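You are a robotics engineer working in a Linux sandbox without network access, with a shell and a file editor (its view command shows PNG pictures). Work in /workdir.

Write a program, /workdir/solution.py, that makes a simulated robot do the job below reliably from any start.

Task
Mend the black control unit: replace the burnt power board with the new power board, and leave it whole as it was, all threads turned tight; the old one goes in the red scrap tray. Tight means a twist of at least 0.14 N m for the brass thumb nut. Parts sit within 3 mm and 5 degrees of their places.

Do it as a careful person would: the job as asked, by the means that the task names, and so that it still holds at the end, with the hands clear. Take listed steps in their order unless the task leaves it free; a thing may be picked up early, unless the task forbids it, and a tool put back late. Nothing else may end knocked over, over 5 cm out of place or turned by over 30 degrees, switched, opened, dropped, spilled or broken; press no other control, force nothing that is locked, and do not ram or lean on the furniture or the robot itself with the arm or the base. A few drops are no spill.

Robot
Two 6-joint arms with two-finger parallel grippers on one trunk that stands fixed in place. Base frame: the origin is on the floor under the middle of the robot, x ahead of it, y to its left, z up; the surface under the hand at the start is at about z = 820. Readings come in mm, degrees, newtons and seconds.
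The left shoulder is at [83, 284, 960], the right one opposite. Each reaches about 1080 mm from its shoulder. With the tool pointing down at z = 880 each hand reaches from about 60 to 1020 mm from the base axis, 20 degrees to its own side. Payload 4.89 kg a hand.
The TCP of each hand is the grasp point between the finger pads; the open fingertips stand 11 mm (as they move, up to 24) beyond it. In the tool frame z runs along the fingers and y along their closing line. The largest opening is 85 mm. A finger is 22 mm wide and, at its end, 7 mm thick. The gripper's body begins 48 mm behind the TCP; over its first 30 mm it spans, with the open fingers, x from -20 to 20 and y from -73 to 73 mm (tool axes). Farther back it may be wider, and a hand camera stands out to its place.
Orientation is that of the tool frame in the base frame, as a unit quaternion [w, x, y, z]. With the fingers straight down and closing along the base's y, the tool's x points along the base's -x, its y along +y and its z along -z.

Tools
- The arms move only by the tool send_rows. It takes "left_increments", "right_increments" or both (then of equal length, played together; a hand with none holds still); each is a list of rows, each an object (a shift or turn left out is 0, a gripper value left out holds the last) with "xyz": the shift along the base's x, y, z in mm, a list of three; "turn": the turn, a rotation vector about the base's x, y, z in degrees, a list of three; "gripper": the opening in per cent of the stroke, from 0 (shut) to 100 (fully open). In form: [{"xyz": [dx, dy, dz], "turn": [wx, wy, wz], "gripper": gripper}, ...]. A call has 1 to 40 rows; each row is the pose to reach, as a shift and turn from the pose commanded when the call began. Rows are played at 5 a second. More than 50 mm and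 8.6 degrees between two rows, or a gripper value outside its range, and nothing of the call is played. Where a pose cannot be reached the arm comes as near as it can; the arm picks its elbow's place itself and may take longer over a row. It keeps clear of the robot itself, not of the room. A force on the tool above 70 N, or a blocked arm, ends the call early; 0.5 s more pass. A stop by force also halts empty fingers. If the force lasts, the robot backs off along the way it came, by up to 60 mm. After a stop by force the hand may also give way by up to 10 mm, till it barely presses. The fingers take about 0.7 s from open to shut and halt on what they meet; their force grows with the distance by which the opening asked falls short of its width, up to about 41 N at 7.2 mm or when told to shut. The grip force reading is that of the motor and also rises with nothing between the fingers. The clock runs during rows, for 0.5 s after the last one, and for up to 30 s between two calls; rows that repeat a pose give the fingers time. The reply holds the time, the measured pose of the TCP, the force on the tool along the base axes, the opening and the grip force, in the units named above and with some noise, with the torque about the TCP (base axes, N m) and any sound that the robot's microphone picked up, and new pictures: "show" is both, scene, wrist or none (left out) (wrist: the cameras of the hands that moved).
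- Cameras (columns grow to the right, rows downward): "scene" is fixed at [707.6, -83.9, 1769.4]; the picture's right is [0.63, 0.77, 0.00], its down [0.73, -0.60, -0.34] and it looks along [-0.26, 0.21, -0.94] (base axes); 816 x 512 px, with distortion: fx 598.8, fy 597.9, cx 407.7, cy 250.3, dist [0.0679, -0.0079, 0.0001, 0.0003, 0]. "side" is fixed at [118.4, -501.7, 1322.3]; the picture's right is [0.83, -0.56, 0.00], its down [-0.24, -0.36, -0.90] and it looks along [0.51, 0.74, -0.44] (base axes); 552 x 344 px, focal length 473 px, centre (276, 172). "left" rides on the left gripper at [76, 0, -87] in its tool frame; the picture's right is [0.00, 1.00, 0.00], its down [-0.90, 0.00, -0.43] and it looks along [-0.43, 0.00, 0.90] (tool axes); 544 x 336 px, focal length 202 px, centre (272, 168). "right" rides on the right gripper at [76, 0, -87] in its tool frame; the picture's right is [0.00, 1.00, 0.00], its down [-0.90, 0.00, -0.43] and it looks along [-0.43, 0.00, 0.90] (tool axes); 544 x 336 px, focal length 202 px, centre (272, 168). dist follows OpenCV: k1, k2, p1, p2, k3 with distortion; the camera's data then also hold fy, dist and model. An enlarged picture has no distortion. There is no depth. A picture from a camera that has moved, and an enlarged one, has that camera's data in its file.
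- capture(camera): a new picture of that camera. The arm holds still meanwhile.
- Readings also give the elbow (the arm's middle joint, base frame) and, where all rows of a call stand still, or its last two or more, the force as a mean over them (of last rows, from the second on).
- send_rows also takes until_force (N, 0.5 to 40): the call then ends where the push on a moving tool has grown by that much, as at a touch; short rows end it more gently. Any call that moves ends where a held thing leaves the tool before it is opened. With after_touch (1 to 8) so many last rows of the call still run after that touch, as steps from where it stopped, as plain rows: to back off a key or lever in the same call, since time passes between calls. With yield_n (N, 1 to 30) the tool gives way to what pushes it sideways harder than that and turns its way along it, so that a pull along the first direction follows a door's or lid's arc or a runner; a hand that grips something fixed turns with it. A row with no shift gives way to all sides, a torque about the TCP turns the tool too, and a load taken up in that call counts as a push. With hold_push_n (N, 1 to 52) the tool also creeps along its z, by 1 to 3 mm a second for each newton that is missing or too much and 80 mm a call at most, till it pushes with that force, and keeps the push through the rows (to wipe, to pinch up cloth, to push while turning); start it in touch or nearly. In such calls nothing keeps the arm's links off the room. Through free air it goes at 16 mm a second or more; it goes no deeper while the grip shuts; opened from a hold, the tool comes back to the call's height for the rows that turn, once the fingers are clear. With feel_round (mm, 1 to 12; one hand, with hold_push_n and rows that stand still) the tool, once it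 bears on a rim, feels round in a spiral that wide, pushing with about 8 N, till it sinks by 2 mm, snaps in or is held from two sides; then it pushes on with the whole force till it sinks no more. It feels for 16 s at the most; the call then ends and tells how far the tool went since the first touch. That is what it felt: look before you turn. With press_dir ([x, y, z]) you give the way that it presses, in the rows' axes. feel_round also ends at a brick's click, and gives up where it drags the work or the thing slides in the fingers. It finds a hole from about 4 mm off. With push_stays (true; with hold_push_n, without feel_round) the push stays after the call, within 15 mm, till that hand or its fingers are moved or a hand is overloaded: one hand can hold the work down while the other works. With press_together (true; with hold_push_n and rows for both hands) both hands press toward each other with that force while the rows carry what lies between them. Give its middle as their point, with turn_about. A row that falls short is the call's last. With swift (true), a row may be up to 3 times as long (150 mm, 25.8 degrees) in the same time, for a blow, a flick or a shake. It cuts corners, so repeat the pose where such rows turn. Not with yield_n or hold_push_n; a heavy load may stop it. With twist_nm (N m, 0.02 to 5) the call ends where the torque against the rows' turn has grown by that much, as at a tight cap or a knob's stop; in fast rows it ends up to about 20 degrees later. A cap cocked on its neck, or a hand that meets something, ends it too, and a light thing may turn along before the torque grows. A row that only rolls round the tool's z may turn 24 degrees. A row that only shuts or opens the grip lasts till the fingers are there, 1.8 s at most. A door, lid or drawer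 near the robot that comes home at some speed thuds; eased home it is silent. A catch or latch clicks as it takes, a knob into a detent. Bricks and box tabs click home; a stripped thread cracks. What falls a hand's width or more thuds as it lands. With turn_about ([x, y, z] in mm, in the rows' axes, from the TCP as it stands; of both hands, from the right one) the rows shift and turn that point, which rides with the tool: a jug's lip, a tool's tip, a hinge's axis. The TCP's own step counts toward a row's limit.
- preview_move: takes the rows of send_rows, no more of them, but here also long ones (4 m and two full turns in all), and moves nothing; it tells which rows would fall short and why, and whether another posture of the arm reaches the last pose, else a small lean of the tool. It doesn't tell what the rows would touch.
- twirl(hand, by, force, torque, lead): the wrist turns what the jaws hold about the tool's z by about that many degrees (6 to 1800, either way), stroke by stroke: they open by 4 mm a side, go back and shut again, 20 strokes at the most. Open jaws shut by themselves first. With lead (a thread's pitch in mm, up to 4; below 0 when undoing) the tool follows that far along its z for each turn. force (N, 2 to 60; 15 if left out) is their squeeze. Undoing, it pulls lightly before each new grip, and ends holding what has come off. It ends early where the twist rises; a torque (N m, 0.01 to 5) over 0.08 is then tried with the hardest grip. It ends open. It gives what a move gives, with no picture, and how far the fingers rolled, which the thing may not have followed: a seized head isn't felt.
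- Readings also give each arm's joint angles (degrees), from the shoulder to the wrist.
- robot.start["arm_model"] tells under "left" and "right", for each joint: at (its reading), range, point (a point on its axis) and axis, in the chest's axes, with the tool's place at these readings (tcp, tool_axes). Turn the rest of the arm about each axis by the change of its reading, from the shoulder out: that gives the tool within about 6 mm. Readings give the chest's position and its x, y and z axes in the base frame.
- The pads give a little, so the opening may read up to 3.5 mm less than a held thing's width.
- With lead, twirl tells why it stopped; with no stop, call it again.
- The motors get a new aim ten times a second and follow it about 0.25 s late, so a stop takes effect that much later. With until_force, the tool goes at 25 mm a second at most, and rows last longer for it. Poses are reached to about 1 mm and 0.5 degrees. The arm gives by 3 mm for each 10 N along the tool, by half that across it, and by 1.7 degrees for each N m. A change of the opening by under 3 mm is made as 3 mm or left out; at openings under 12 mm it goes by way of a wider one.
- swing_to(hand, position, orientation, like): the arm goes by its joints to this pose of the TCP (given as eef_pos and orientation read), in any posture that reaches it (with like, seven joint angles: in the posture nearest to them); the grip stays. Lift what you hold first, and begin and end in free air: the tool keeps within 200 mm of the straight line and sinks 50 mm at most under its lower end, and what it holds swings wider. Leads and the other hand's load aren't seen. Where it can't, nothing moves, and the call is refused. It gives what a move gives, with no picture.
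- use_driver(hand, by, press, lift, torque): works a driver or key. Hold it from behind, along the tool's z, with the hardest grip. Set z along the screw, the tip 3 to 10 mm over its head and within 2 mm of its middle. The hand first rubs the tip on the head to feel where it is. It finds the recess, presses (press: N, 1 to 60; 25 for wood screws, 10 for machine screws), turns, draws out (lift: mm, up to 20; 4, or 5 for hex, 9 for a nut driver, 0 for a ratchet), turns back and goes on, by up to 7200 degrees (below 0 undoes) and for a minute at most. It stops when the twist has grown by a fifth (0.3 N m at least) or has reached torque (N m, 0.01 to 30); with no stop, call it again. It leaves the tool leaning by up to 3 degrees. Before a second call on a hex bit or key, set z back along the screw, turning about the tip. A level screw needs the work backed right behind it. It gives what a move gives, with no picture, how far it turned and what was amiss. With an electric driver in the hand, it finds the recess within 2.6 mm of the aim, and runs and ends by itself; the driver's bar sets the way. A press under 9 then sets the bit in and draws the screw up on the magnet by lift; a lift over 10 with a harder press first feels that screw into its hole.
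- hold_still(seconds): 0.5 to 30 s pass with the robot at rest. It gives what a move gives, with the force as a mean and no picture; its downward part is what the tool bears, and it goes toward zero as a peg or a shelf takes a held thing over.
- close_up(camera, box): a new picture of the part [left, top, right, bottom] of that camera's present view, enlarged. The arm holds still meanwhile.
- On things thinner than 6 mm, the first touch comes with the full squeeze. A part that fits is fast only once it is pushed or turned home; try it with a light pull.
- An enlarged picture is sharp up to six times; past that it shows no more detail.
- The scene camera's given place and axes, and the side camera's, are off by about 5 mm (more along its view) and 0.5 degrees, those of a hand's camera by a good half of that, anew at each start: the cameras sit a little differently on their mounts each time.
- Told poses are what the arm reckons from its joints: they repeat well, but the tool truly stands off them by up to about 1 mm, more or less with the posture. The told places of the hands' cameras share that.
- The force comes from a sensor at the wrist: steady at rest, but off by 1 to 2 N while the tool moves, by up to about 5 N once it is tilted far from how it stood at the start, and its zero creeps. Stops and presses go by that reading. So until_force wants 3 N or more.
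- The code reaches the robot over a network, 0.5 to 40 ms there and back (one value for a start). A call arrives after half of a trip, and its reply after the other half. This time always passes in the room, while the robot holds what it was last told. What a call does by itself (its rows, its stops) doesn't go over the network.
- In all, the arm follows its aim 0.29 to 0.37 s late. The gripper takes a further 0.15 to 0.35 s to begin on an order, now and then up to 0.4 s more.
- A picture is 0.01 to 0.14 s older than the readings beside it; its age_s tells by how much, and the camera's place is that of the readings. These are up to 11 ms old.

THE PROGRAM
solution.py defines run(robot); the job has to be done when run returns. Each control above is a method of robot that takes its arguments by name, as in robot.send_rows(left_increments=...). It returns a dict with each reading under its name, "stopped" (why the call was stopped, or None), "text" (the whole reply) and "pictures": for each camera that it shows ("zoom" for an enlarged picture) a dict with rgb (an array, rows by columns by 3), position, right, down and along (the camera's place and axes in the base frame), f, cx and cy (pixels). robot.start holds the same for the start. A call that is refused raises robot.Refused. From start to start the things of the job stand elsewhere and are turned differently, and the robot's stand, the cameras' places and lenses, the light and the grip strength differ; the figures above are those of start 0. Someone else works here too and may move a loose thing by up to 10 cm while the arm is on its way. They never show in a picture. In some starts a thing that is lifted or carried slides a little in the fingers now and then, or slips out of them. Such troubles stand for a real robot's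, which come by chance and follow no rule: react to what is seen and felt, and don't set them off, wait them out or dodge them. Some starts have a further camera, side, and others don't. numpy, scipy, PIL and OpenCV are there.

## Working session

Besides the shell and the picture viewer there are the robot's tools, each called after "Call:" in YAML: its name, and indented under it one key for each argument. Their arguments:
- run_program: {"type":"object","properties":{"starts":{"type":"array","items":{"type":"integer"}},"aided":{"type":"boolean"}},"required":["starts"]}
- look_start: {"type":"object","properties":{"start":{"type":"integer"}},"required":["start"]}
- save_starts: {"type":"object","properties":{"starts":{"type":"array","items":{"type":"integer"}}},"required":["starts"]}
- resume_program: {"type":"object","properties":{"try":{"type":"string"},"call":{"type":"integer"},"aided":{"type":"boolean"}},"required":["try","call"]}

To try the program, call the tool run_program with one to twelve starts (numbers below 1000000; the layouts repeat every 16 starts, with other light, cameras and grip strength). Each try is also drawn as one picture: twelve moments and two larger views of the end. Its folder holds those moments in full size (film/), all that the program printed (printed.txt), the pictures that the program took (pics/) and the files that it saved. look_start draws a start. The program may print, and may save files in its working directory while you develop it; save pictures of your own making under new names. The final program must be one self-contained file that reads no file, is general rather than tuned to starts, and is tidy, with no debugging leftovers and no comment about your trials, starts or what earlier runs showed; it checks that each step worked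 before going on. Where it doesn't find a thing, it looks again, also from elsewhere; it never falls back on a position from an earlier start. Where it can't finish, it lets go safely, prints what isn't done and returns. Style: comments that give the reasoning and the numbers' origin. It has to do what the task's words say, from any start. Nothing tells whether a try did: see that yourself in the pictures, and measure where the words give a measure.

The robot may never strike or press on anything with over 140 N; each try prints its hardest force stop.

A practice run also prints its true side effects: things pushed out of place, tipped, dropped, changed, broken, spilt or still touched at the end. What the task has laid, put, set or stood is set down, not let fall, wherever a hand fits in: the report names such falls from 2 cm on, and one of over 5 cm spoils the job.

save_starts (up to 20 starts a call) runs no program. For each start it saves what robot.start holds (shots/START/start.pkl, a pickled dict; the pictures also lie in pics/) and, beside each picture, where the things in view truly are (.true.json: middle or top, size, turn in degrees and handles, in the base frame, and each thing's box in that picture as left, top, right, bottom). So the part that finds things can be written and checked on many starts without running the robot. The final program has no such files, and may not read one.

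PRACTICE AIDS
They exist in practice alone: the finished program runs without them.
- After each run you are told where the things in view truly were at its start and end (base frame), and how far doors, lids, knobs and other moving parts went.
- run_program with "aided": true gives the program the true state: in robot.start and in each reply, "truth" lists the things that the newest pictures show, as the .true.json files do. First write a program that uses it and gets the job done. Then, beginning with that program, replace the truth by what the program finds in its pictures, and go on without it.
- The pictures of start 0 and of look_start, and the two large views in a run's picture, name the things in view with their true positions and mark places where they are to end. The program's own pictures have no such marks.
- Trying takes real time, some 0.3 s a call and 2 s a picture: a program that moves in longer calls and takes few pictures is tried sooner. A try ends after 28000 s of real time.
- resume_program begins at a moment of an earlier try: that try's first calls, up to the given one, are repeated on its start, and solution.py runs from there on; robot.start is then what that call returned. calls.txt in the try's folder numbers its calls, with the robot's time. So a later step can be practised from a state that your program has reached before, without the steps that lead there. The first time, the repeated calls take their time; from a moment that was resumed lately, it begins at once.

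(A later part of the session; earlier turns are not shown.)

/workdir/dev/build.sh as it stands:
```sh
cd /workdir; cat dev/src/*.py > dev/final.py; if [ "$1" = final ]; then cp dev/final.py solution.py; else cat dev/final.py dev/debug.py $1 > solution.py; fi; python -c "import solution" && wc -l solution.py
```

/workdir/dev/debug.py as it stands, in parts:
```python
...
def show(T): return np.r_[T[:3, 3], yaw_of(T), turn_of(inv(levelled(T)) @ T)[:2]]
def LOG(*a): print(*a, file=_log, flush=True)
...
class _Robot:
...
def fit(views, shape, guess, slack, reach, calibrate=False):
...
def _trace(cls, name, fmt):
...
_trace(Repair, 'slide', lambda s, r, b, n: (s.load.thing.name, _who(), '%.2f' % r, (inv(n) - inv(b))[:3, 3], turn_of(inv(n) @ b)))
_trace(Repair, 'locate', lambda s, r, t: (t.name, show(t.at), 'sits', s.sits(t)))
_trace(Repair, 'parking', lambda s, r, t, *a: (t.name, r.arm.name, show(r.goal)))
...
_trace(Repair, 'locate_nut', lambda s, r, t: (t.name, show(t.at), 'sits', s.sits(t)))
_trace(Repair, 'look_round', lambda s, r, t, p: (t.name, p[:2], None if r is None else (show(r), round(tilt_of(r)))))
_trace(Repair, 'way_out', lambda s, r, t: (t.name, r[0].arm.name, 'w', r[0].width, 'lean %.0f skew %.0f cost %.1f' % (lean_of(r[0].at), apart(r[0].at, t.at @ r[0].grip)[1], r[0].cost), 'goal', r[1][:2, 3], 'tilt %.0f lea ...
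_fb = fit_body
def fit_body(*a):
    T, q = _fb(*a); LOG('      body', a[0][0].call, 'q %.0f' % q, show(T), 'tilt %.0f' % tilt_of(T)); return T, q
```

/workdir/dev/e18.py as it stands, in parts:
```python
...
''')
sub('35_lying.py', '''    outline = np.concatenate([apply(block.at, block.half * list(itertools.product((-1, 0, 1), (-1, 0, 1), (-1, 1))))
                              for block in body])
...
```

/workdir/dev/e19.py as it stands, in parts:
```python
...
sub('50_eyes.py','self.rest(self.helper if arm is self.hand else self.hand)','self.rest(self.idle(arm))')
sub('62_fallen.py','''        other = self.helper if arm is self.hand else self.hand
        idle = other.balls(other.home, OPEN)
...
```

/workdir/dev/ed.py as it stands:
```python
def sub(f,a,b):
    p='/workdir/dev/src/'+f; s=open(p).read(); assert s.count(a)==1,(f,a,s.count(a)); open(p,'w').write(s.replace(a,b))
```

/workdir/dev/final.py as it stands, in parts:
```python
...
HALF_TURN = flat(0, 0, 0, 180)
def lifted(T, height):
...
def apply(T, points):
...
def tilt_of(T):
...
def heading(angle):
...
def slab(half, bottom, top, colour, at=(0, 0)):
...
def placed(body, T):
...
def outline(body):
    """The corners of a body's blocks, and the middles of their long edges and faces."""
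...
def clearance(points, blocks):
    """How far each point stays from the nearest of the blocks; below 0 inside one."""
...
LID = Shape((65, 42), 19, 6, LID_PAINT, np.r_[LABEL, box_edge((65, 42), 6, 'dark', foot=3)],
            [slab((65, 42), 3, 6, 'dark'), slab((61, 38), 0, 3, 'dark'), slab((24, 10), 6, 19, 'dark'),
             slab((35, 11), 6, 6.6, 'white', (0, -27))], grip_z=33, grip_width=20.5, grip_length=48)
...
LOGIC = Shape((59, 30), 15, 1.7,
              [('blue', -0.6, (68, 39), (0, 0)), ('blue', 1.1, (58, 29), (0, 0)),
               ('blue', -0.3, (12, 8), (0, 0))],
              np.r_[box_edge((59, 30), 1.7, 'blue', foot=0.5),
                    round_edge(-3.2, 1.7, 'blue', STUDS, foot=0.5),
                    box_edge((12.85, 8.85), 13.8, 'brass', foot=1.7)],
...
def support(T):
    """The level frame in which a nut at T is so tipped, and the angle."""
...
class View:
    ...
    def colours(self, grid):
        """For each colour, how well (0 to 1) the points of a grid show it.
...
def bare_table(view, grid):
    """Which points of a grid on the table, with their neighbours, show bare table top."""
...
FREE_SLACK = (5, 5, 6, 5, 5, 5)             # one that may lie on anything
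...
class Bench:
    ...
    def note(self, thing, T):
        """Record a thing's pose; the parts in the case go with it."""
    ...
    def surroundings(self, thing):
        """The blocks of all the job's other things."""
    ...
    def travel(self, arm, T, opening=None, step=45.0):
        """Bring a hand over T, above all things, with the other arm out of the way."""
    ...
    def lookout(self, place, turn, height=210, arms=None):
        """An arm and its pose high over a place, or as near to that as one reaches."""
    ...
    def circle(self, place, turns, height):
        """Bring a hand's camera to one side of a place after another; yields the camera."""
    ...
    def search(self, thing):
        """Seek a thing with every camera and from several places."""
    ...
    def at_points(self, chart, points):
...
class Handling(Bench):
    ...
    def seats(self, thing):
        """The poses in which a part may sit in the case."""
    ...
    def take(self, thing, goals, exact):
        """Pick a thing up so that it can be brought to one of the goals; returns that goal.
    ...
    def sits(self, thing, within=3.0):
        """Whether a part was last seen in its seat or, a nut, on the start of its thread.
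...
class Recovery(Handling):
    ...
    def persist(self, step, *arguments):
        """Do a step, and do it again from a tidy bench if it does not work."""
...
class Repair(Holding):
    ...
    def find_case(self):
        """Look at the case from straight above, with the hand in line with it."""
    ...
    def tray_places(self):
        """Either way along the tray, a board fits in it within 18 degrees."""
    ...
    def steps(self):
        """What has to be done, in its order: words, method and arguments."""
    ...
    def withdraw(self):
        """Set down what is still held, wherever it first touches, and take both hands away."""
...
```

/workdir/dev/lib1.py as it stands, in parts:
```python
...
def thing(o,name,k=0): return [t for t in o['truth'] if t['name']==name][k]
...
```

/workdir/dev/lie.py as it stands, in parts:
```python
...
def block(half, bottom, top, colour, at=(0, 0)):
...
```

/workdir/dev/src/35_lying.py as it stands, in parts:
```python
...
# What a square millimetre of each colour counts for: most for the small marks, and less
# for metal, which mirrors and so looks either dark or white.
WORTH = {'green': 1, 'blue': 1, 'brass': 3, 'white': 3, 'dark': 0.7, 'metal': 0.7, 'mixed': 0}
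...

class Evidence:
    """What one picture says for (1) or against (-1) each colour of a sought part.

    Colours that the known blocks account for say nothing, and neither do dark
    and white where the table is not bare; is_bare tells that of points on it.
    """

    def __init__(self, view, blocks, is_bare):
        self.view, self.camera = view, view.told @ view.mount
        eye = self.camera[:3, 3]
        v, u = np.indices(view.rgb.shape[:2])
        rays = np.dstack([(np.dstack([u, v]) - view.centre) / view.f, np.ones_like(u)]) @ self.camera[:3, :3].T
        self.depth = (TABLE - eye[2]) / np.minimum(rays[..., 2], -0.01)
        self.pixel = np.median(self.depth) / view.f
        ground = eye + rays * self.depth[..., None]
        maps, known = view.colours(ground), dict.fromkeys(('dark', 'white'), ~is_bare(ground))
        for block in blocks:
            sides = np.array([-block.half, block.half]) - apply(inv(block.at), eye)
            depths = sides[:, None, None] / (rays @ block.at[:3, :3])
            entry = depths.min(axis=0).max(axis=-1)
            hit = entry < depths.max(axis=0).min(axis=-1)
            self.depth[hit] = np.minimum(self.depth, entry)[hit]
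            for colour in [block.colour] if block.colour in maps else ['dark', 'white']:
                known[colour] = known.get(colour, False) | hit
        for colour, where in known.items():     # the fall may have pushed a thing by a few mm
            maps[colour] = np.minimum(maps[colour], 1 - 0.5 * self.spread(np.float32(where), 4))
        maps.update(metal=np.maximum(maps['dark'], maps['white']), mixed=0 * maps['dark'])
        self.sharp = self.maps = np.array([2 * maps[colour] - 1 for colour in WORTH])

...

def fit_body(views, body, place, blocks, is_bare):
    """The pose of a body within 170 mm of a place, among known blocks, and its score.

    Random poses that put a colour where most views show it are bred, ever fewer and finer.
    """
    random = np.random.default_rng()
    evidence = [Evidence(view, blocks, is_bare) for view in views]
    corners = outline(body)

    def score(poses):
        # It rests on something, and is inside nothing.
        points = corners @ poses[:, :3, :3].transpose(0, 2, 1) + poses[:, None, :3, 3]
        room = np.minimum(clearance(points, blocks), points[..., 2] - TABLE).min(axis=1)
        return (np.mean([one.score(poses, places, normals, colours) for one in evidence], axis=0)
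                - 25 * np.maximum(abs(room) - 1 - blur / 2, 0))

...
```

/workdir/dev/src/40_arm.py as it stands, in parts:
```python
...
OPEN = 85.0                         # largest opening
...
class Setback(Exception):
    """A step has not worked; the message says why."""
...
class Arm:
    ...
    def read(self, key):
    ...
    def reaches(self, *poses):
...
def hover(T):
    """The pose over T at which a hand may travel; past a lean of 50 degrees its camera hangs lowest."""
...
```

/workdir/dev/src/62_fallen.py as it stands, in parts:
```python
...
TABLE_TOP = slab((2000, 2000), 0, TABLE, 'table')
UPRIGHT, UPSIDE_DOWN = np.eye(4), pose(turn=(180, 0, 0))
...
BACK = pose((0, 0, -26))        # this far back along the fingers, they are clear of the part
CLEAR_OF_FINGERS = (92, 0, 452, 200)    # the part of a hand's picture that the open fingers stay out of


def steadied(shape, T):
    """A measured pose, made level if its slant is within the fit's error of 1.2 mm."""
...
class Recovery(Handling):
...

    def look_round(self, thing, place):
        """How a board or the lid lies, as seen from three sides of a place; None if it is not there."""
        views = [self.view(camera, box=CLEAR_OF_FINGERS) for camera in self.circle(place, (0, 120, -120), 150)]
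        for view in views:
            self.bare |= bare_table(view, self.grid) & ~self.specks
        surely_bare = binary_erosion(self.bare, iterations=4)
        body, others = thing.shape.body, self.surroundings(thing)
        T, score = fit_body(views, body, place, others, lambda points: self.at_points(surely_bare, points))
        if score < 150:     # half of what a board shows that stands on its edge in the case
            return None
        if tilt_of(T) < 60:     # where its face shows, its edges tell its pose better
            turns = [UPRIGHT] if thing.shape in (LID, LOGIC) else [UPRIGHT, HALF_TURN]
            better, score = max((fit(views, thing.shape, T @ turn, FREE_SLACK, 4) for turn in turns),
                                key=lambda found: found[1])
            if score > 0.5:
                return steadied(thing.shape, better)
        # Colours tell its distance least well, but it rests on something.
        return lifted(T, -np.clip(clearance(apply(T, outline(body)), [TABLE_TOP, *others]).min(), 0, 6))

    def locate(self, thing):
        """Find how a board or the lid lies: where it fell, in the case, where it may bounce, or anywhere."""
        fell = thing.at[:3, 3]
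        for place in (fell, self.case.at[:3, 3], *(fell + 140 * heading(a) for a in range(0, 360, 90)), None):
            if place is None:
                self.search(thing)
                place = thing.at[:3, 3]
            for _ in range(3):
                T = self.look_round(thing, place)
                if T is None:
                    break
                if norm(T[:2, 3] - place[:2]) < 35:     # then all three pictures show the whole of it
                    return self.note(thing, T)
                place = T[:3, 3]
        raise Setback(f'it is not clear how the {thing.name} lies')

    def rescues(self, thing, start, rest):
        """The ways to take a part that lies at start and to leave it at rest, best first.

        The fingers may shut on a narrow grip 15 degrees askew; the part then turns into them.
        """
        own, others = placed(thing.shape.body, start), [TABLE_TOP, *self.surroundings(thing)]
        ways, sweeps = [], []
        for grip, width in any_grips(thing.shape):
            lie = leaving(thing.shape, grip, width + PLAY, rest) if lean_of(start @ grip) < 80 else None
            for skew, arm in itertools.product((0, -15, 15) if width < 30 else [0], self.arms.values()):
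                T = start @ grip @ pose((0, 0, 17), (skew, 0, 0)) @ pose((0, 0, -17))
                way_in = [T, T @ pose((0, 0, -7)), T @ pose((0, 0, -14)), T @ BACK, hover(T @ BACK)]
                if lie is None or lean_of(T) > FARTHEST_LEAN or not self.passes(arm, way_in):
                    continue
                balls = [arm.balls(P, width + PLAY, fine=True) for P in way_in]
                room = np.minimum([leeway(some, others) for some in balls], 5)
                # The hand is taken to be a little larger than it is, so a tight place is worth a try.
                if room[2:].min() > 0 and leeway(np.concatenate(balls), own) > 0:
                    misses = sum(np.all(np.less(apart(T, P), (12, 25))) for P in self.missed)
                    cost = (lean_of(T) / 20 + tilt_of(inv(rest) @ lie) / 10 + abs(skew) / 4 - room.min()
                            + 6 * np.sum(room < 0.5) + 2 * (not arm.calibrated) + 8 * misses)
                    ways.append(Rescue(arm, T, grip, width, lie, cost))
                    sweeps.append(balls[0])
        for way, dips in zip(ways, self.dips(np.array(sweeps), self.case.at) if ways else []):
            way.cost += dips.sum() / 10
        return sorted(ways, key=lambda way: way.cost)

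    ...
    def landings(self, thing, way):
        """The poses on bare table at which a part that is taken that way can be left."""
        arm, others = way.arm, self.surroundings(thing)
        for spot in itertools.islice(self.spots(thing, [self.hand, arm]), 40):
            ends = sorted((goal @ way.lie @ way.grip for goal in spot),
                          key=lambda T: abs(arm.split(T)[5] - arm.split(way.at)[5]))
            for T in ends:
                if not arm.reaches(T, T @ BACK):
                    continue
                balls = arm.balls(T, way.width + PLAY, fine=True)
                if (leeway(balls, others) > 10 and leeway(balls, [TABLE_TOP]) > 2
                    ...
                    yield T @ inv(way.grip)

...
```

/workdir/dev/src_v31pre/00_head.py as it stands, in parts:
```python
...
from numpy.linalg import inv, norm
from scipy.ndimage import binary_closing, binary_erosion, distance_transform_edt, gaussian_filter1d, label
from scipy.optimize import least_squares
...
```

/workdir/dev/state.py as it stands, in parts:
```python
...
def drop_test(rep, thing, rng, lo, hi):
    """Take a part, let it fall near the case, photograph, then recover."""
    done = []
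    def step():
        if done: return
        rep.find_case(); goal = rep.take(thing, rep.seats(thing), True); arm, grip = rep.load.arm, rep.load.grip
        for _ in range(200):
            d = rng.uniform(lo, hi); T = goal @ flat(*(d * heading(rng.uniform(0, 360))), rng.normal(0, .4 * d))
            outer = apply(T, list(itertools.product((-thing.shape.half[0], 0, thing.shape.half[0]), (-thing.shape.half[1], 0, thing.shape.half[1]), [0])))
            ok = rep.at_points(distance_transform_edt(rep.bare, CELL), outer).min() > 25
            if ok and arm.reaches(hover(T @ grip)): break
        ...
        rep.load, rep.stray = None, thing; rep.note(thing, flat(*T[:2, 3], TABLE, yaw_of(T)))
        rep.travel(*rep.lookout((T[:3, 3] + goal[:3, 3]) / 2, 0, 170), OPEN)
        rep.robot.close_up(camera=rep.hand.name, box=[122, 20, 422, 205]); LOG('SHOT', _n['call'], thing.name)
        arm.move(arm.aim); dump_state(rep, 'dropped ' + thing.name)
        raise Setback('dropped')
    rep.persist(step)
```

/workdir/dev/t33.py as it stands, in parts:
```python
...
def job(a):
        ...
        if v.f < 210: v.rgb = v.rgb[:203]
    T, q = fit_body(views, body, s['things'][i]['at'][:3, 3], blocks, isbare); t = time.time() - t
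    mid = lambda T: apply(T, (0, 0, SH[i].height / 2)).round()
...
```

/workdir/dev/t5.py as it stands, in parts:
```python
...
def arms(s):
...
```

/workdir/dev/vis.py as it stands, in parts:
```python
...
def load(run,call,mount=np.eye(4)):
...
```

View /workdir/dev/a.png

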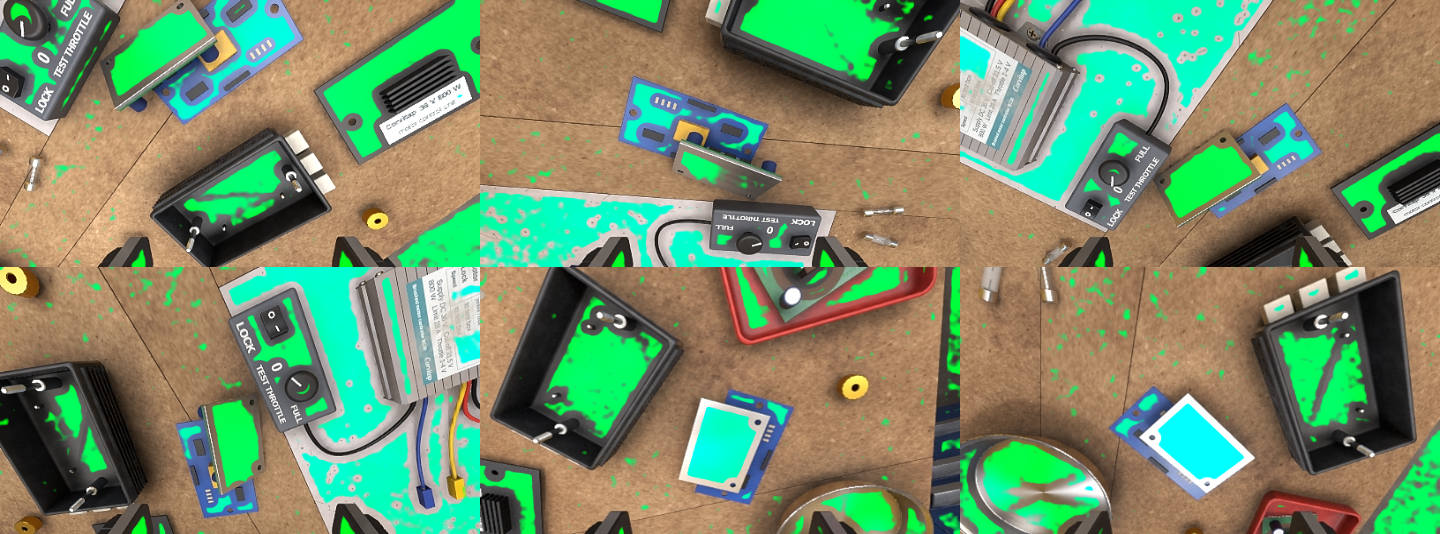

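```bash
cd /workdir/dev; export OMP_NUM_THREADS=1; cat > e20.py <<'EOF'
from ed import sub
def cut(f,a,b):
    p='/workdir/dev/src/'+f; s=open(p).read(); i=s.index(a); j=s.index(b,i) if b else len(s); open(p,'w').write((s[:i]+s[j:]).rstrip('\n')+'\n')
sub('00_head.py','from scipy.ndimage import binary_closing, binary_erosion, distance_transform_edt, gaussian_filter1d, label',
'''from scipy.ndimage import (binary_closing, binary_dilation, binary_erosion, distance_transform_edt,
                           gaussian_filter, gaussian_filter1d, label)''')
sub('35_lying.py','''# for metal, which mirrors and so looks either dark or white.''','''# for metal, which mirrors and so looks dark, white or merely smooth.''')
sub('35_lying.py','''class Evidence:
    """What one picture says for (1) or against (-1) each colour of a sought part.

    Colours that the known blocks account for say nothing, and neither do dark
    and white where the table is not bare; is_bare tells that of points on it.
    """
''','''def smooth(view):
    """Where a picture has under half the table's grain, out to the edges that the filters blur."""
    grey = np.log(view.rgb.mean(axis=-1) + 8)
    grain = gaussian_filter(abs(gaussian_filter(grey, 1) - gaussian_filter(grey, 2.5)), 2.5)
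    return binary_dilation(binary_erosion(grain < np.percentile(grain, 40) / 2, iterations=3), iterations=10)


class Evidence:
    """What one picture says for (1) or against (-1) each colour of a sought part.

    Colours that the known blocks account for say nothing, and neither do the plain
    ones where the table is not bare; is_bare tells that of points on it.
    """
''')
sub('35_lying.py','''        maps, known = view.colours(ground), dict.fromkeys(('dark', 'white'), ~is_bare(ground))
''','''        plain = ('dark', 'white', 'smooth')
        maps, known = view.colours(ground), dict.fromkeys(plain, ~is_bare(ground))
        maps['smooth'] = smooth(view) * (1 - np.max([maps[hue] for hue in ('red', 'green', 'blue')], axis=0))
''')
sub('35_lying.py',"""for colour in [block.colour] if block.colour in maps else ['dark', 'white']:""","""for colour in (block.colour, 'smooth') if block.colour in maps else plain:""")
sub('35_lying.py',"""metal=np.maximum(maps['dark'], maps['white'])""","""metal=np.max([maps[colour] for colour in plain], axis=0)""")
sub('35_lying.py','''def fit_body(views, body, place, blocks, is_bare):''','''def fit_body(evidence, body, place, blocks):''')
sub('35_lying.py','''    evidence = [Evidence(view, blocks, is_bare) for view in views]
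''','')
cut('62_fallen.py','    def look_round','    def rescues')
sub('62_fallen.py','''CLEAR_OF_FINGERS = (92, 0, 452, 200)    # the part of a hand's picture that the open fingers stay out of
''','''OPEN_FINGERS = [slab((14, 16), -50, 12, 'metal', (0, y)) for y in (-58, 58)]
''')
sub('62_fallen.py','''    def rescues(''','''    def look_round(self, thing, place):
        """What a hand's camera sees of a fallen part from three sides of a place."""
        evidence = []
        for camera in self.circle(place, (0, 120, -120), 150):
            view = self.view(camera, box=(92, 0, 452, 222))     # ahead of the hand's own body
            self.bare |= bare_table(view, self.grid) & ~self.specks
            surely_bare = binary_erosion(self.bare, iterations=4)
            known = self.surroundings(thing) + placed(OPEN_FINGERS, self.arms[camera].tool)
            evidence.append(Evidence(view, known, lambda points: self.at_points(surely_bare, points)))
        return evidence

    def sharpened(self, thing, T, views):
        """A better pose than colours give: from a part's edges if its face shows, else from its support."""
        if tilt_of(T) < 60:
            turns = [UPRIGHT] if thing.shape in (LID, LOGIC) else [UPRIGHT, HALF_TURN]
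            better, score = max((fit(views, thing.shape, T @ turn, FREE_SLACK, 4) for turn in turns),
                                key=lambda found: found[1])
            if score > 0.5:
                return steadied(thing.shape, better)
        room = clearance(apply(T, outline(thing.shape.body)), [TABLE_TOP, *self.surroundings(thing)])
        return lifted(T, -np.clip(room.min(), 0, 6))

    def locate(self, thing):
        """Find how a board or the lid lies: where it fell, in the case, where it may bounce, or anywhere."""
        fell, body, others = thing.at[:3, 3], thing.shape.body, self.surroundings(thing)
        for place in (fell, self.case.at[:3, 3], *(fell + 140 * heading(a) for a in range(0, 360, 90)), None):
            if place is None:
                self.search(thing)
                place = thing.at[:3, 3]
            evidence = self.look_round(thing, place)
            T, score = fit_body(evidence, body, place, others)
            if score > FAINTEST / 2 and norm(T[:2, 3] - place[:2]) > 35:    # some pictures may have cut it off
                evidence += self.look_round(thing, T[:3, 3])
                T, score = fit_body(evidence, body, T[:3, 3], others)
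            if score > FAINTEST:
                return self.note(thing, self.sharpened(thing, T, [one.view for one in evidence[-3:]]))
        raise Setback(f'it is not clear how the {thing.name} lies')

    def rescues(''')
sub('62_fallen.py','''OPEN_FINGERS =''','''FAINTEST = 150                  # half the score of a board that stands on its edge in the case
OPEN_FINGERS =''')
sub('62_fallen.py','if not arm.reaches(T, T @ BACK):','if not arm.reaches(T, T @ BACK, hover(T @ BACK)):')
EOF
python e20.py; python - <<'EOF'
s=open('debug.py').read()
s=s.replace("_trace(Repair, 'look_round', lambda s, r, t, p: (t.name, p[:2], None if r is None else (show(r), round(tilt_of(r)))))\n","")
s=s.replace("a[0][0].call","[e.view.call for e in a[0]]")
s=s.replace("(t.name, show(t.at), 'sits', s.sits(t))","(t.name, show(t.at), 'tilt %.0f' % tilt_of(t.at), 'sits', s.sits(t))")
open('debug.py','w').write(s)
s=open('t33.py').read()
s=s.replace("fit_body(views, body, s['things'][i]['at'][:3, 3], blocks, isbare)","fit_body([Evidence(v,blocks,isbare) for v in views], body, s['things'][i]['at'][:3, 3], blocks)")
open('t33.py','w').write(s)
EOF
python t33.py '031_start*'; sh build.sh "dev/state.py dev/x_res.py"
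```

```text
11:213 q 4399 tilt 15 [ 632. -147.  849.] t 17 | edges 0.80 16 [ 632. -148.  847.]
11:268 q 4268 tilt 2 [ 536. -174.  833.] t 18 | edges 0.86 0 [ 537. -174.  831.]
11:304 q 2431 tilt 24 [580. -26. 842.] t 18 | edges 0.93 24 [580. -25. 842.]
11:360 q 3588 tilt 178 [712. -73. 834.] t 18 
200:214 q 3681 tilt 21 [ 780. -124.  849.] t 12 | edges 0.81 24 [ 780. -123.  848.]
202:209 q 2460 tilt 45 [600. -74. 863.] t 18 | edges 0.75 46 [600. -73. 862.]
209:248 q 2920 tilt 166 [ 545. -147.  841.] t 12 
211:248 q 5347 tilt 3 [ 807. -111.  878.] t 18 | edges 0.92 0 [ 807. -111.  876.]
213:216 q 818 tilt 53 [ 567. -103.  856.] t 20 | edges 0.59 55 [ 568. -102.  854.]
215:224 q 1212 tilt 37 [714. -62. 854.] t 20 | edges 0.71 37 [715. -62. 854.]
5:212 q 2808 tilt 179 [578.  24. 834.] t 20 
7:215 q 290 tilt 114 [ 692. -172.  847.] t 20 
9:217 q 682 tilt 135 [ 874. -211.  835.] t 14 
2391 solution.py
```

Call:
resume_program:
  try: "031_start9"
  call: 217

```text
start 9: the program ran to its end; ended at 525 s after 31 calls; force stops 0; side effects: none; picture: runs/038_start9/film.png
truly, at the start (base frame, mm): control unit case middle [747.0, -153.0, 850.0], turned -106.0 degrees; new power board middle [646.0, -1.0, 831.0], turned 38.0 degrees; control unit lid middle [749.0, -147.0, 870.0], turned -106.0 degrees; brass thumb nut middle [764.0, -97.0, 875.0], turned -106.0 degrees; brass thumb nut middle [735.0, -197.0, 875.0], turned -106.0 degrees; ctl scrap top [735.0, 141.0, 824.0], turned -96.0 degrees; red scrap tray middle [735.0, 141.0, 831.0], turned -96.0 degrees; throttle knob middle [943.0, -180.0, 860.0], turned to 0.0 degrees (shut 0.0, open 230.0)
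truly, at the end (base frame, mm): control unit case middle [749.0, -155.0, 850.0], turned -106.0 degrees; new power board middle [829.0, -394.0, 831.0], turned -1.0 degrees; control unit lid middle [712.0, -316.0, 829.0], turned -105.0 degrees; blue logic board middle [847.0, -239.0, 827.0], turned -106.0 degrees; brass thumb nut middle [796.0, -30.0, 828.0], turned -144.0 degrees; brass thumb nut middle [633.0, -213.0, 828.0], turned -117.0 degrees; burnt power board middle [734.0, 140.0, 835.0], turned -78.0 degrees; ctl scrap top [735.0, 141.0, 824.0], turned -96.0 degrees; blue spade socket middle [1025.0, -354.0, 826.0], turned 0.0 degrees; throttle lead middle [978.0, -252.0, 827.0]; throttle knob middle [943.0, -180.0, 860.0], turned to 0.0 degrees (shut 0.0, open 230.0); spare blue output wire middle [1030.0, -286.0, 828.0]; yellow spade socket middle [1055.0, -354.0, 826.0], turned 0.0 degrees; test throttle box middle [940.0, -165.0, 834.0], turned -90.0 degrees; spare yellow output wire middle [1060.0, -286.0, 828.0]; power lock switch middle [943.0, -132.0, 853.0], turned to -13.0 degrees (shut -13.0, open 13.0)
truly, parts that move: throttle knob turns from 0 (shut) to 230 (open) degrees: 0 at the start, 0 to 0 on the way, 0 at the end; power lock switch turns from -13 (shut) to 13 (open) degrees: -13 at the start, -13 to -13 on the way, -13 at the end
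Trying again: dropped.
OK [ 829.2  -395.    820.     -0.51    0.      0.  ] False
```

```bash
cd /workdir/dev; python - <<'EOF'
s=open('state.py').read()
s=s.replace("""        rep.find_case(); goal = rep.take(thing, rep.seats(thing), True); arm, grip = rep.load.arm, rep.load.grip
""","""        rep.find_case()
        goal = rep.take(thing, rep.tray_places(), False) if thing is rep.burnt else rep.take(thing, rep.seats(thing), True)
        arm, grip = rep.load.arm, rep.load.grip
""")
s=s.replace("outer).min() > 25","outer).min() > (3 if thing is rep.burnt else 15)")
s=s.replace("""        rep.travel(*rep.lookout((T[:3, 3] + goal[:3, 3]) / 2, 0, 170), OPEN)
        rep.robot.close_up(camera=rep.hand.name, box=[122, 20, 422, 205]); LOG('SHOT', _n['call'], thing.name)
""","")
s=s.replace("    rep.persist(step)\n","    rep.persist(step); LOG('RECOVERED', _n['call'], thing.name, thing.mounted)\n")
open('state.py','w').write(s)
EOF
cat > x_drop.py <<'EOF'
ATTEMPTS = 5
def run(robot):
    rep = Repair(_Robot(robot)); seed = int(np.asarray(robot.start['pictures']['scene']['rgb']).sum()); rng = np.random.default_rng(seed)
    drops = {'take off the lid': (rep.lid, 2, 5, 100), 'take out the logic board': (rep.logic, 2, 5, 90), 'lay the burnt power board in the scrap tray': (rep.new, 4, 5, 80)}
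    try:
        for words, *step in rep.steps():
            if words.startswith('lay the burnt'): drop_test(rep, rep.burnt, rng, 25, 80)
            rep.persist(*step)
            if words in drops:
                thing, n, lo, hi = drops[words]
                for _ in range(n): drop_test(rep, thing, rng, lo, hi)
                if thing.mounted and thing is not rep.new: rep.persist(*step)
        print('Done')
    except (Setback, robot.Refused) as e:
        print('Stopped', e)
    rep.withdraw()
EOF
sed -i "s/        raise Setback('dropped')/        raise Setback('.')/" state.py; sh build.sh "dev/state.py dev/x_drop.py"
```

```text
2397 solution.py
```

Call:
run_program:
  starts: [1,2,5,7,8,11]

```text
start 1: the program ran to its end; ended at 1995 s after 882 calls; force stops 0; side effects: none; picture: runs/039_start1/film.png
truly, at the start (base frame, mm): control unit case middle [650.0, -72.0, 850.0], turned -35.0 degrees; new power board middle [447.0, -32.0, 831.0], turned 91.0 degrees; control unit lid middle [645.0, -69.0, 870.0], turned -35.0 degrees; brass thumb nut middle [602.0, -39.0, 875.0], turned -35.0 degrees; brass thumb nut middle [687.0, -98.0, 875.0], turned -35.0 degrees; ctl scrap top [467.0, 134.0, 824.0], turned -45.0 degrees; steel parts dish middle [573.0, 219.0, 841.0], turned -45.0 degrees; soft paint brush middle [714.0, 290.0, 828.0], turned -37.0 degrees; red scrap tray middle [467.0, 134.0, 831.0], turned -45.0 degrees; smoky glass fuse middle [735.0, 115.0, 825.0], turned -59.0 degrees; clear glass fuse middle [716.0, 82.0, 825.0], turned -33.0 degrees; wash bowl middle [753.0, 428.0, 854.0], turned -45.0 degrees; lab beaker middle [863.0, 269.0, 867.0], turned -45.0 degrees; power lock switch middle [795.0,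 44.0, 853.0], turned to -13.0 degrees (shut -13.0, open 13.0); throttle knob middle [829.0, 9.0, 860.0], turned to 0.0 degrees (shut 0.0, open 230.0); scrubbing brush middle [887.0, 371.0, 837.0], turned -25.0 degrees
truly, at the end (base frame, mm): control unit case middle [651.0, -71.0, 850.0], turned -34.0 degrees; new power board middle [645.0, -67.0, 835.0], turned -34.0 degrees; control unit lid middle [647.0, -67.0, 870.0], turned -34.0 degrees; brass thumb nut middle [603.0, -38.0, 875.0], turned -85.0 degrees; brass thumb nut middle [689.0, -96.0, 875.0], turned 169.0 degrees; burnt power board middle [467.0, 134.0, 835.0], turned -62.0 degrees; ctl scrap top [467.0, 135.0, 824.0], turned -45.0 degrees; steel parts dish middle [573.0, 219.0, 841.0], turned -45.0 degrees
truly, parts that move: power lock switch turns from -13 (shut) to 13 (open) degrees: -13 at the start, -13 to -13 on the way, -13 at the end; throttle knob turns from 0 (shut) to 230 (open) degrees: 0 at the start, 0 to 0 on the way, 0 at the end
Trying again: ..
Trying again: ..
Trying again: the logic board is not in the fingers.
Trying again: ..
Trying again: ..
Trying again: ..
Trying again: ..
Trying again: ..
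Trying again: ..
Trying again: ..
Trying again: something was in the way of the fingers at the new power board.
Trying again: something was in the way of the fingers at the new power board.
Trying again: the second thumb nut has tipped over.
Done

start 2: the program ran to its end; ended at 1139 s after 498 calls; force stops 0; side effects: none; picture: runs/039_start2/film.png
truly, at the start (base frame, mm): control unit case middle [562.0, -63.0, 850.0], turned 23.0 degrees; new power board middle [420.0, -5.0, 831.0], turned -144.0 degrees; control unit lid middle [556.0, -65.0, 870.0], turned 23.0 degrees; brass thumb nut middle [509.0, -86.0, 875.0], turned 23.0 degrees; brass thumb nut middle [604.0, -45.0, 875.0], turned 23.0 degrees; ctl scrap top [502.0, 99.0, 824.0], turned -45.0 degrees; steel parts dish middle [608.0, 184.0, 841.0], turned -45.0 degrees; red scrap tray middle [502.0, 99.0, 831.0], turned -45.0 degrees; soft paint brush middle [750.0, 255.0, 828.0], turned -37.0 degrees
truly, at the end (base frame, mm): control unit case middle [562.0, -61.0, 850.0], turned 23.0 degrees; new power board middle [417.0, -12.0, 831.0], turned -143.0 degrees; control unit lid middle [786.0, -149.0, 829.0], turned 15.0 degrees; blue logic board middle [732.0, -45.0, 827.0], turned 31.0 degrees; brass thumb nut middle [646.0, -269.0, 828.0], turned -16.0 degrees; brass thumb nut middle [636.0, 67.0, 828.0], turned 13.0 degrees; burnt power board middle [401.0, 19.0, 838.0], turned -31.0 degrees; ctl scrap top [484.0, 82.0, 824.0], turned -31.0 degrees
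truly, parts that move: power lock switch turns from -13 (shut) to 13 (open) degrees: -13 at the start, -13 to -13 on the way, -13 at the end; throttle knob turns from 0 (shut) to 230 (open) degrees: 0 at the start, 0 to 0 on the way, 0 at the end
Trying again: ..
Trying again: the lid is not in the fingers.
Trying again: ..
Trying again: ..
Trying again: the logic board is not in the fingers.
Trying again: the logic board is not in the fingers.
Trying again: ..
Trying again: ..
Trying again: something was in the way of the fingers at the burnt power board.
Trying again: something was in the way of the fingers at the burnt power board.
Trying again: the burnt power board is not in the fingers.
Stopped something was in the way of the fingers at the burnt power board

start 5: the program ran to its end; ended at 1640 s after 747 calls; force stops 0; side effects: none; picture: runs/039_start5/film.png
truly, at the start (base frame, mm): control unit case middle [579.0, -96.0, 850.0], turned -7.0 degrees; new power board middle [703.0, -21.0, 831.0], turned -77.0 degrees; control unit lid middle [572.0, -95.0, 870.0], turned -7.0 degrees; brass thumb nut middle [521.0, -89.0, 875.0], turned -7.0 degrees; brass thumb nut middle [624.0, -101.0, 875.0], turned -7.0 degrees; ctl scrap top [413.0, 5.0, 824.0], turned -45.0 degrees; steel parts dish middle [608.0, 184.0, 841.0], turned -45.0 degrees; red scrap tray middle [413.0, 5.0, 831.0], turned -45.0 degrees; soft paint brush middle [749.0, 255.0, 828.0], turned -37.0 degrees; clear glass fuse middle [751.0, 47.0, 825.0], turned -33.0 degrees; smoky glass fuse middle [770.0, 79.0, 825.0], turned -59.0 degrees
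truly, at the end (base frame, mm): control unit case middle [579.0, -92.0, 850.0], turned -6.0 degrees; new power board middle [573.0, -90.0, 835.0], turned -6.0 degrees; control unit lid middle [573.0, -91.0, 870.0], turned -6.0 degrees; brass thumb nut middle [521.0, -85.0, 875.0], turned -162.0 degrees; brass thumb nut middle [625.0, -96.0, 875.0], turned -72.0 degrees; burnt power board middle [412.0, 6.0, 835.0], turned -46.0 degrees; ctl scrap top [413.0, 5.0, 824.0], turned -45.0 degrees
truly, parts that move: power lock switch turns from -13 (shut) to 13 (open) degrees: -13 at the start, -13 to -13 on the way, -13 at the end; throttle knob turns from 0 (shut) to 230 (open) degrees: 0 at the start, 0 to 0 on the way, 0 at the end
Trying again: ..
Trying again: ..
Trying again: ..
Trying again: ..
Trying again: ..
Trying again: ..
Trying again: something was in the way of the fingers at the new power board.
Trying again: something was in the way of the fingers at the new power board.
Trying again: ..
Trying again: ..
Trying again: ..
Trying again: the new power board is not in the fingers.
Done

start 7: the program ran to its end; ended at 459 s after 190 calls; force stops 0; side effects: none; picture: runs/039_start7/film.png
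truly, at the start (base frame, mm): control unit case middle [694.0, -164.0, 850.0], turned -108.0 degrees; new power board middle [598.0, -33.0, 831.0], turned -126.0 degrees; control unit lid middle [696.0, -158.0, 870.0], turned -108.0 degrees; brass thumb nut middle [711.0, -108.0, 875.0], turned -108.0 degrees; brass thumb nut middle [680.0, -207.0, 875.0], turned -108.0 degrees; ctl scrap top [482.0, 52.0, 824.0], turned -54.0 degrees; steel parts dish middle [608.0, 184.0, 841.0], turned -45.0 degrees; red scrap tray middle [482.0, 52.0, 831.0], turned -54.0 degrees; clear glass fuse middle [751.0, 46.0, 825.0], turned -33.0 degrees; smoky glass fuse middle [770.0, 79.0, 825.0], turned -59.0 degrees; soft paint brush middle [750.0, 255.0, 828.0], turned -37.0 degrees; power lock switch middle [830.0, 8.0, 853.0], turned to -13.0 degrees (shut -13.0, open 13.0); throttle knob middle [865.0, -26.0, 860.0], turned to 0.0 degrees (shut 0.0, open 230.0)
truly, at the end (base frame, mm): control unit case middle [692.0, -164.0, 850.0], turned -108.0 degrees; new power board middle [598.0, -33.0, 831.0], turned -126.0 degrees; control unit lid middle [826.0, -209.0, 829.0], turned -91.0 degrees; blue logic board middle [694.0, -158.0, 854.0], turned -108.0 degrees; brass thumb nut middle [748.0, -42.0, 828.0], turned -131.0 degrees; brass thumb nut middle [640.0, -273.0, 828.0], turned -132.0 degrees; burnt power board middle [694.0, -158.0, 835.0], turned -108.0 degrees; ctl scrap top [482.0, 52.0, 824.0], turned -54.0 degrees
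truly, parts that move: power lock switch turns from -13 (shut) to 13 (open) degrees: -13 at the start, -13 to -13 on the way, -13 at the end; throttle knob turns from 0 (shut) to 230 (open) degrees: 0 at the start, 0 to 0 on the way, 0 at the end
Trying again: the lid is not in the fingers.
Trying again: ..
Trying again: the fingers cannot get at the lid.
Trying again: the fingers cannot get at the lid.
Trying again: the fingers cannot get at the lid.
Stopped the fingers cannot get at the lid

start 8: the program ran to its end; ended at 1828 s after 793 calls; force stops 0; side effects: sound fuse was pushed out of place; picture: runs/039_start8/film.png
truly, at the start (base frame, mm): control unit case middle [787.0, -122.0, 850.0], turned -15.0 degrees; new power board middle [616.0, -53.0, 831.0], turned 6.0 degrees; control unit lid middle [781.0, -120.0, 870.0], turned -15.0 degrees; brass thumb nut middle [731.0, -107.0, 875.0], turned -15.0 degrees; brass thumb nut middle [831.0, -134.0, 875.0], turned -15.0 degrees; ctl scrap top [459.0, 58.0, 824.0], turned -45.0 degrees; steel parts dish middle [608.0, 184.0, 841.0], turned -45.0 degrees; red scrap tray middle [459.0, 58.0, 831.0], turned -45.0 degrees; soft paint brush middle [750.0, 255.0, 828.0], turned -37.0 degrees; clear glass fuse middle [751.0, 46.0, 825.0], turned -33.0 degrees; smoky glass fuse middle [770.0, 79.0, 825.0], turned -59.0 degrees; power lock switch middle [830.0, 8.0, 853.0], turned to -13.0 degrees (shut -13.0, open 13.0); wash bowl middle [788.0, 392.0, 854.0], turned -45.0 degrees; lab beaker middle [898.0, 233.0, 867.0], turned -45.0 degrees; throttle knob middle [865.0, -26.0, 860.0], turned to 0.0 degrees (shut 0.0, open 230.0); test throttle box middle [852.0, -18.0, 834.0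], turned -45.0 degrees
truly, at the end (base frame, mm): control unit case middle [790.0, -125.0, 850.0], turned -15.0 degrees; new power board middle [783.0, -122.0, 835.0], turned -15.0 degrees; control unit lid middle [784.0, -123.0, 870.0], turned -15.0 degrees; brass thumb nut middle [733.0, -110.0, 875.0], turned 58.0 degrees; brass thumb nut middle [834.0, -136.0, 875.0], turned -68.0 degrees; burnt power board middle [457.0, 56.0, 835.0], turned -65.0 degrees; ctl scrap top [457.0, 57.0, 824.0], turned -46.0 degrees
truly, parts that move: power lock switch turns from -13 (shut) to 13 (open) degrees: -13 at the start, -13 to -13 on the way, -13 at the end; throttle knob turns from 0 (shut) to 230 (open) degrees: 0 at the start, 0 to 0 on the way, 0 at the end
Trying again: ..
Trying again: ..
Trying again: ..
Trying again: the logic board is not in the fingers.
Trying again: ..
Trying again: ..
Trying again: ..
Trying again: something was in the way of the fingers at the new power board.
Trying again: something was in the way of the fingers at the new power board.
Trying again: ..
Trying again: ..
Trying again: ..
Done

start 11: the program ran to its end; ended at 1795 s after 818 calls; force stops 0; side effects: none; picture: runs/039_start11/film.png
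truly, at the start (base frame, mm): control unit case middle [635.0, -159.0, 850.0], turned -48.0 degrees; new power board middle [650.0, -23.0, 831.0], turned 128.0 degrees; control unit lid middle [630.0, -154.0, 870.0], turned -48.0 degrees; brass thumb nut middle [596.0, -115.0, 875.0], turned -48.0 degrees; brass thumb nut middle [665.0, -192.0, 875.0], turned -48.0 degrees; ctl scrap top [459.0, 21.0, 824.0], turned 85.0 degrees; steel parts dish middle [608.0, 184.0, 841.0], turned -45.0 degrees; red scrap tray middle [459.0, 21.0, 831.0], turned 85.0 degrees; clear glass fuse middle [751.0, 47.0, 825.0], turned -33.0 degrees; smoky glass fuse middle [770.0, 79.0, 825.0], turned -59.0 degrees; power lock switch middle [830.0, 9.0, 853.0], turned to -13.0 degrees (shut -13.0, open 13.0); soft paint brush middle [749.0, 255.0, 828.0], turned -37.0 degrees; throttle knob middle [865.0, -26.0, 860.0], turned to 0.0 degrees (shut 0.0, open 230.0); test throttle box middle [852.0, -17.0, 834.0], turned -45.0 degrees
truly, at the end (base frame, mm): control unit case middle [639.0, -157.0, 850.0], turned -49.0 degrees; new power board middle [635.0, -151.0, 835.0], turned -48.0 degrees; control unit lid middle [635.0, -152.0, 870.0], turned -49.0 degrees; brass thumb nut middle [600.0, -113.0, 875.0], turned 127.0 degrees; brass thumb nut middle [669.0, -191.0, 875.0], turned 170.0 degrees; burnt power board middle [459.0, 21.0, 835.0], turned -114.0 degrees; ctl scrap top [459.0, 22.0, 824.0], turned 85.0 degrees
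truly, parts that move: power lock switch turns from -13 (shut) to 13 (open) degrees: -13 at the start, -13 to -13 on the way, -13 at the end; throttle knob turns from 0 (shut) to 230 (open) degrees: 0 at the start, 0 to 0 on the way, 0 at the end
Trying again: ..
Trying again: ..
Trying again: ..
Trying again: ..
Trying again: ..
Trying again: ..
Trying again: ..
Trying again: ..
Trying again: something was in the way of the fingers at the new power board.
Trying again: something was in the way of the fingers at the new power board.
Trying again: ..
Trying again: the second thumb nut has tipped over.
Done
```

```bash
cd /workdir; ls dev | head -100; ls runs | tail -20; wc -l dev/src/*.py
```

```text
a.png
a.py
b.png
build.sh
charts.pkl
charts.png
debug.py
ds.py
e1.py
e10.py
e11.py
e12.py
e13.py
e14.py
e15.py
e16.py
e17.py
e18.py
e19.py
e2.py
e20.py
e3.py
e4.py
e5.py
e6.py
e7.py
e8.py
e9.py
ed.py
final.py
final_v30.py
hgeo.py
inject.py
lg.py
lib0.py
lib1.py
lie.py
m0.npy
m0.png
m0T.npy
m1.png
m2.png
m3.png
meas0.py
meas1.py
mkcharts.py
mkres.py
mont.py
p1.py
poses_031.pkl
poses_032.pkl
sfm.py
sfm2.py
sm.py
src
src_v18
src_v21
src_v24
src_v27
src_v29
src_v31pre
state.py
t1.py
t10.py
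t11.py
t11b.py
t12.py
t13.py
t14.py
t15.py
t16.py
t17.py
t18.py
t19.py
t2.py
t20.py
t21.pkl
t21.py
t22.pkl
t22.py
t23.py
t24.py
t25.py
t26.py
t27.py
t28.py
t29.py
t3.py
t30.py
t31.py
t32.py
t33.py
t34.py
t35.py
t36.py
t37.py
t38.py
t39.py
t4.py
t40.py
032_start1
032_start11
032_start15
032_start2
032_start5
032_start7
032_start8
032_start9
033_start0
034_start5
035_start5
036_start7
037_start9
038_start9
039_start1
039_start11
039_start2
039_start5
039_start7
039_start8
    25 dev/src/00_head.py
    64 dev/src/10_geometry.py
   175 dev/src/20_parts.py
   256 dev/src/30_vision.py
   141 dev/src/35_lying.py
   217 dev/src/40_arm.py
   302 dev/src/50_eyes.py
   330 dev/src/60_handling.py
   315 dev/src/62_fallen.py
   133 dev/src/65_holding.py
   315 dev/src/70_repair.py
  2273 total
```

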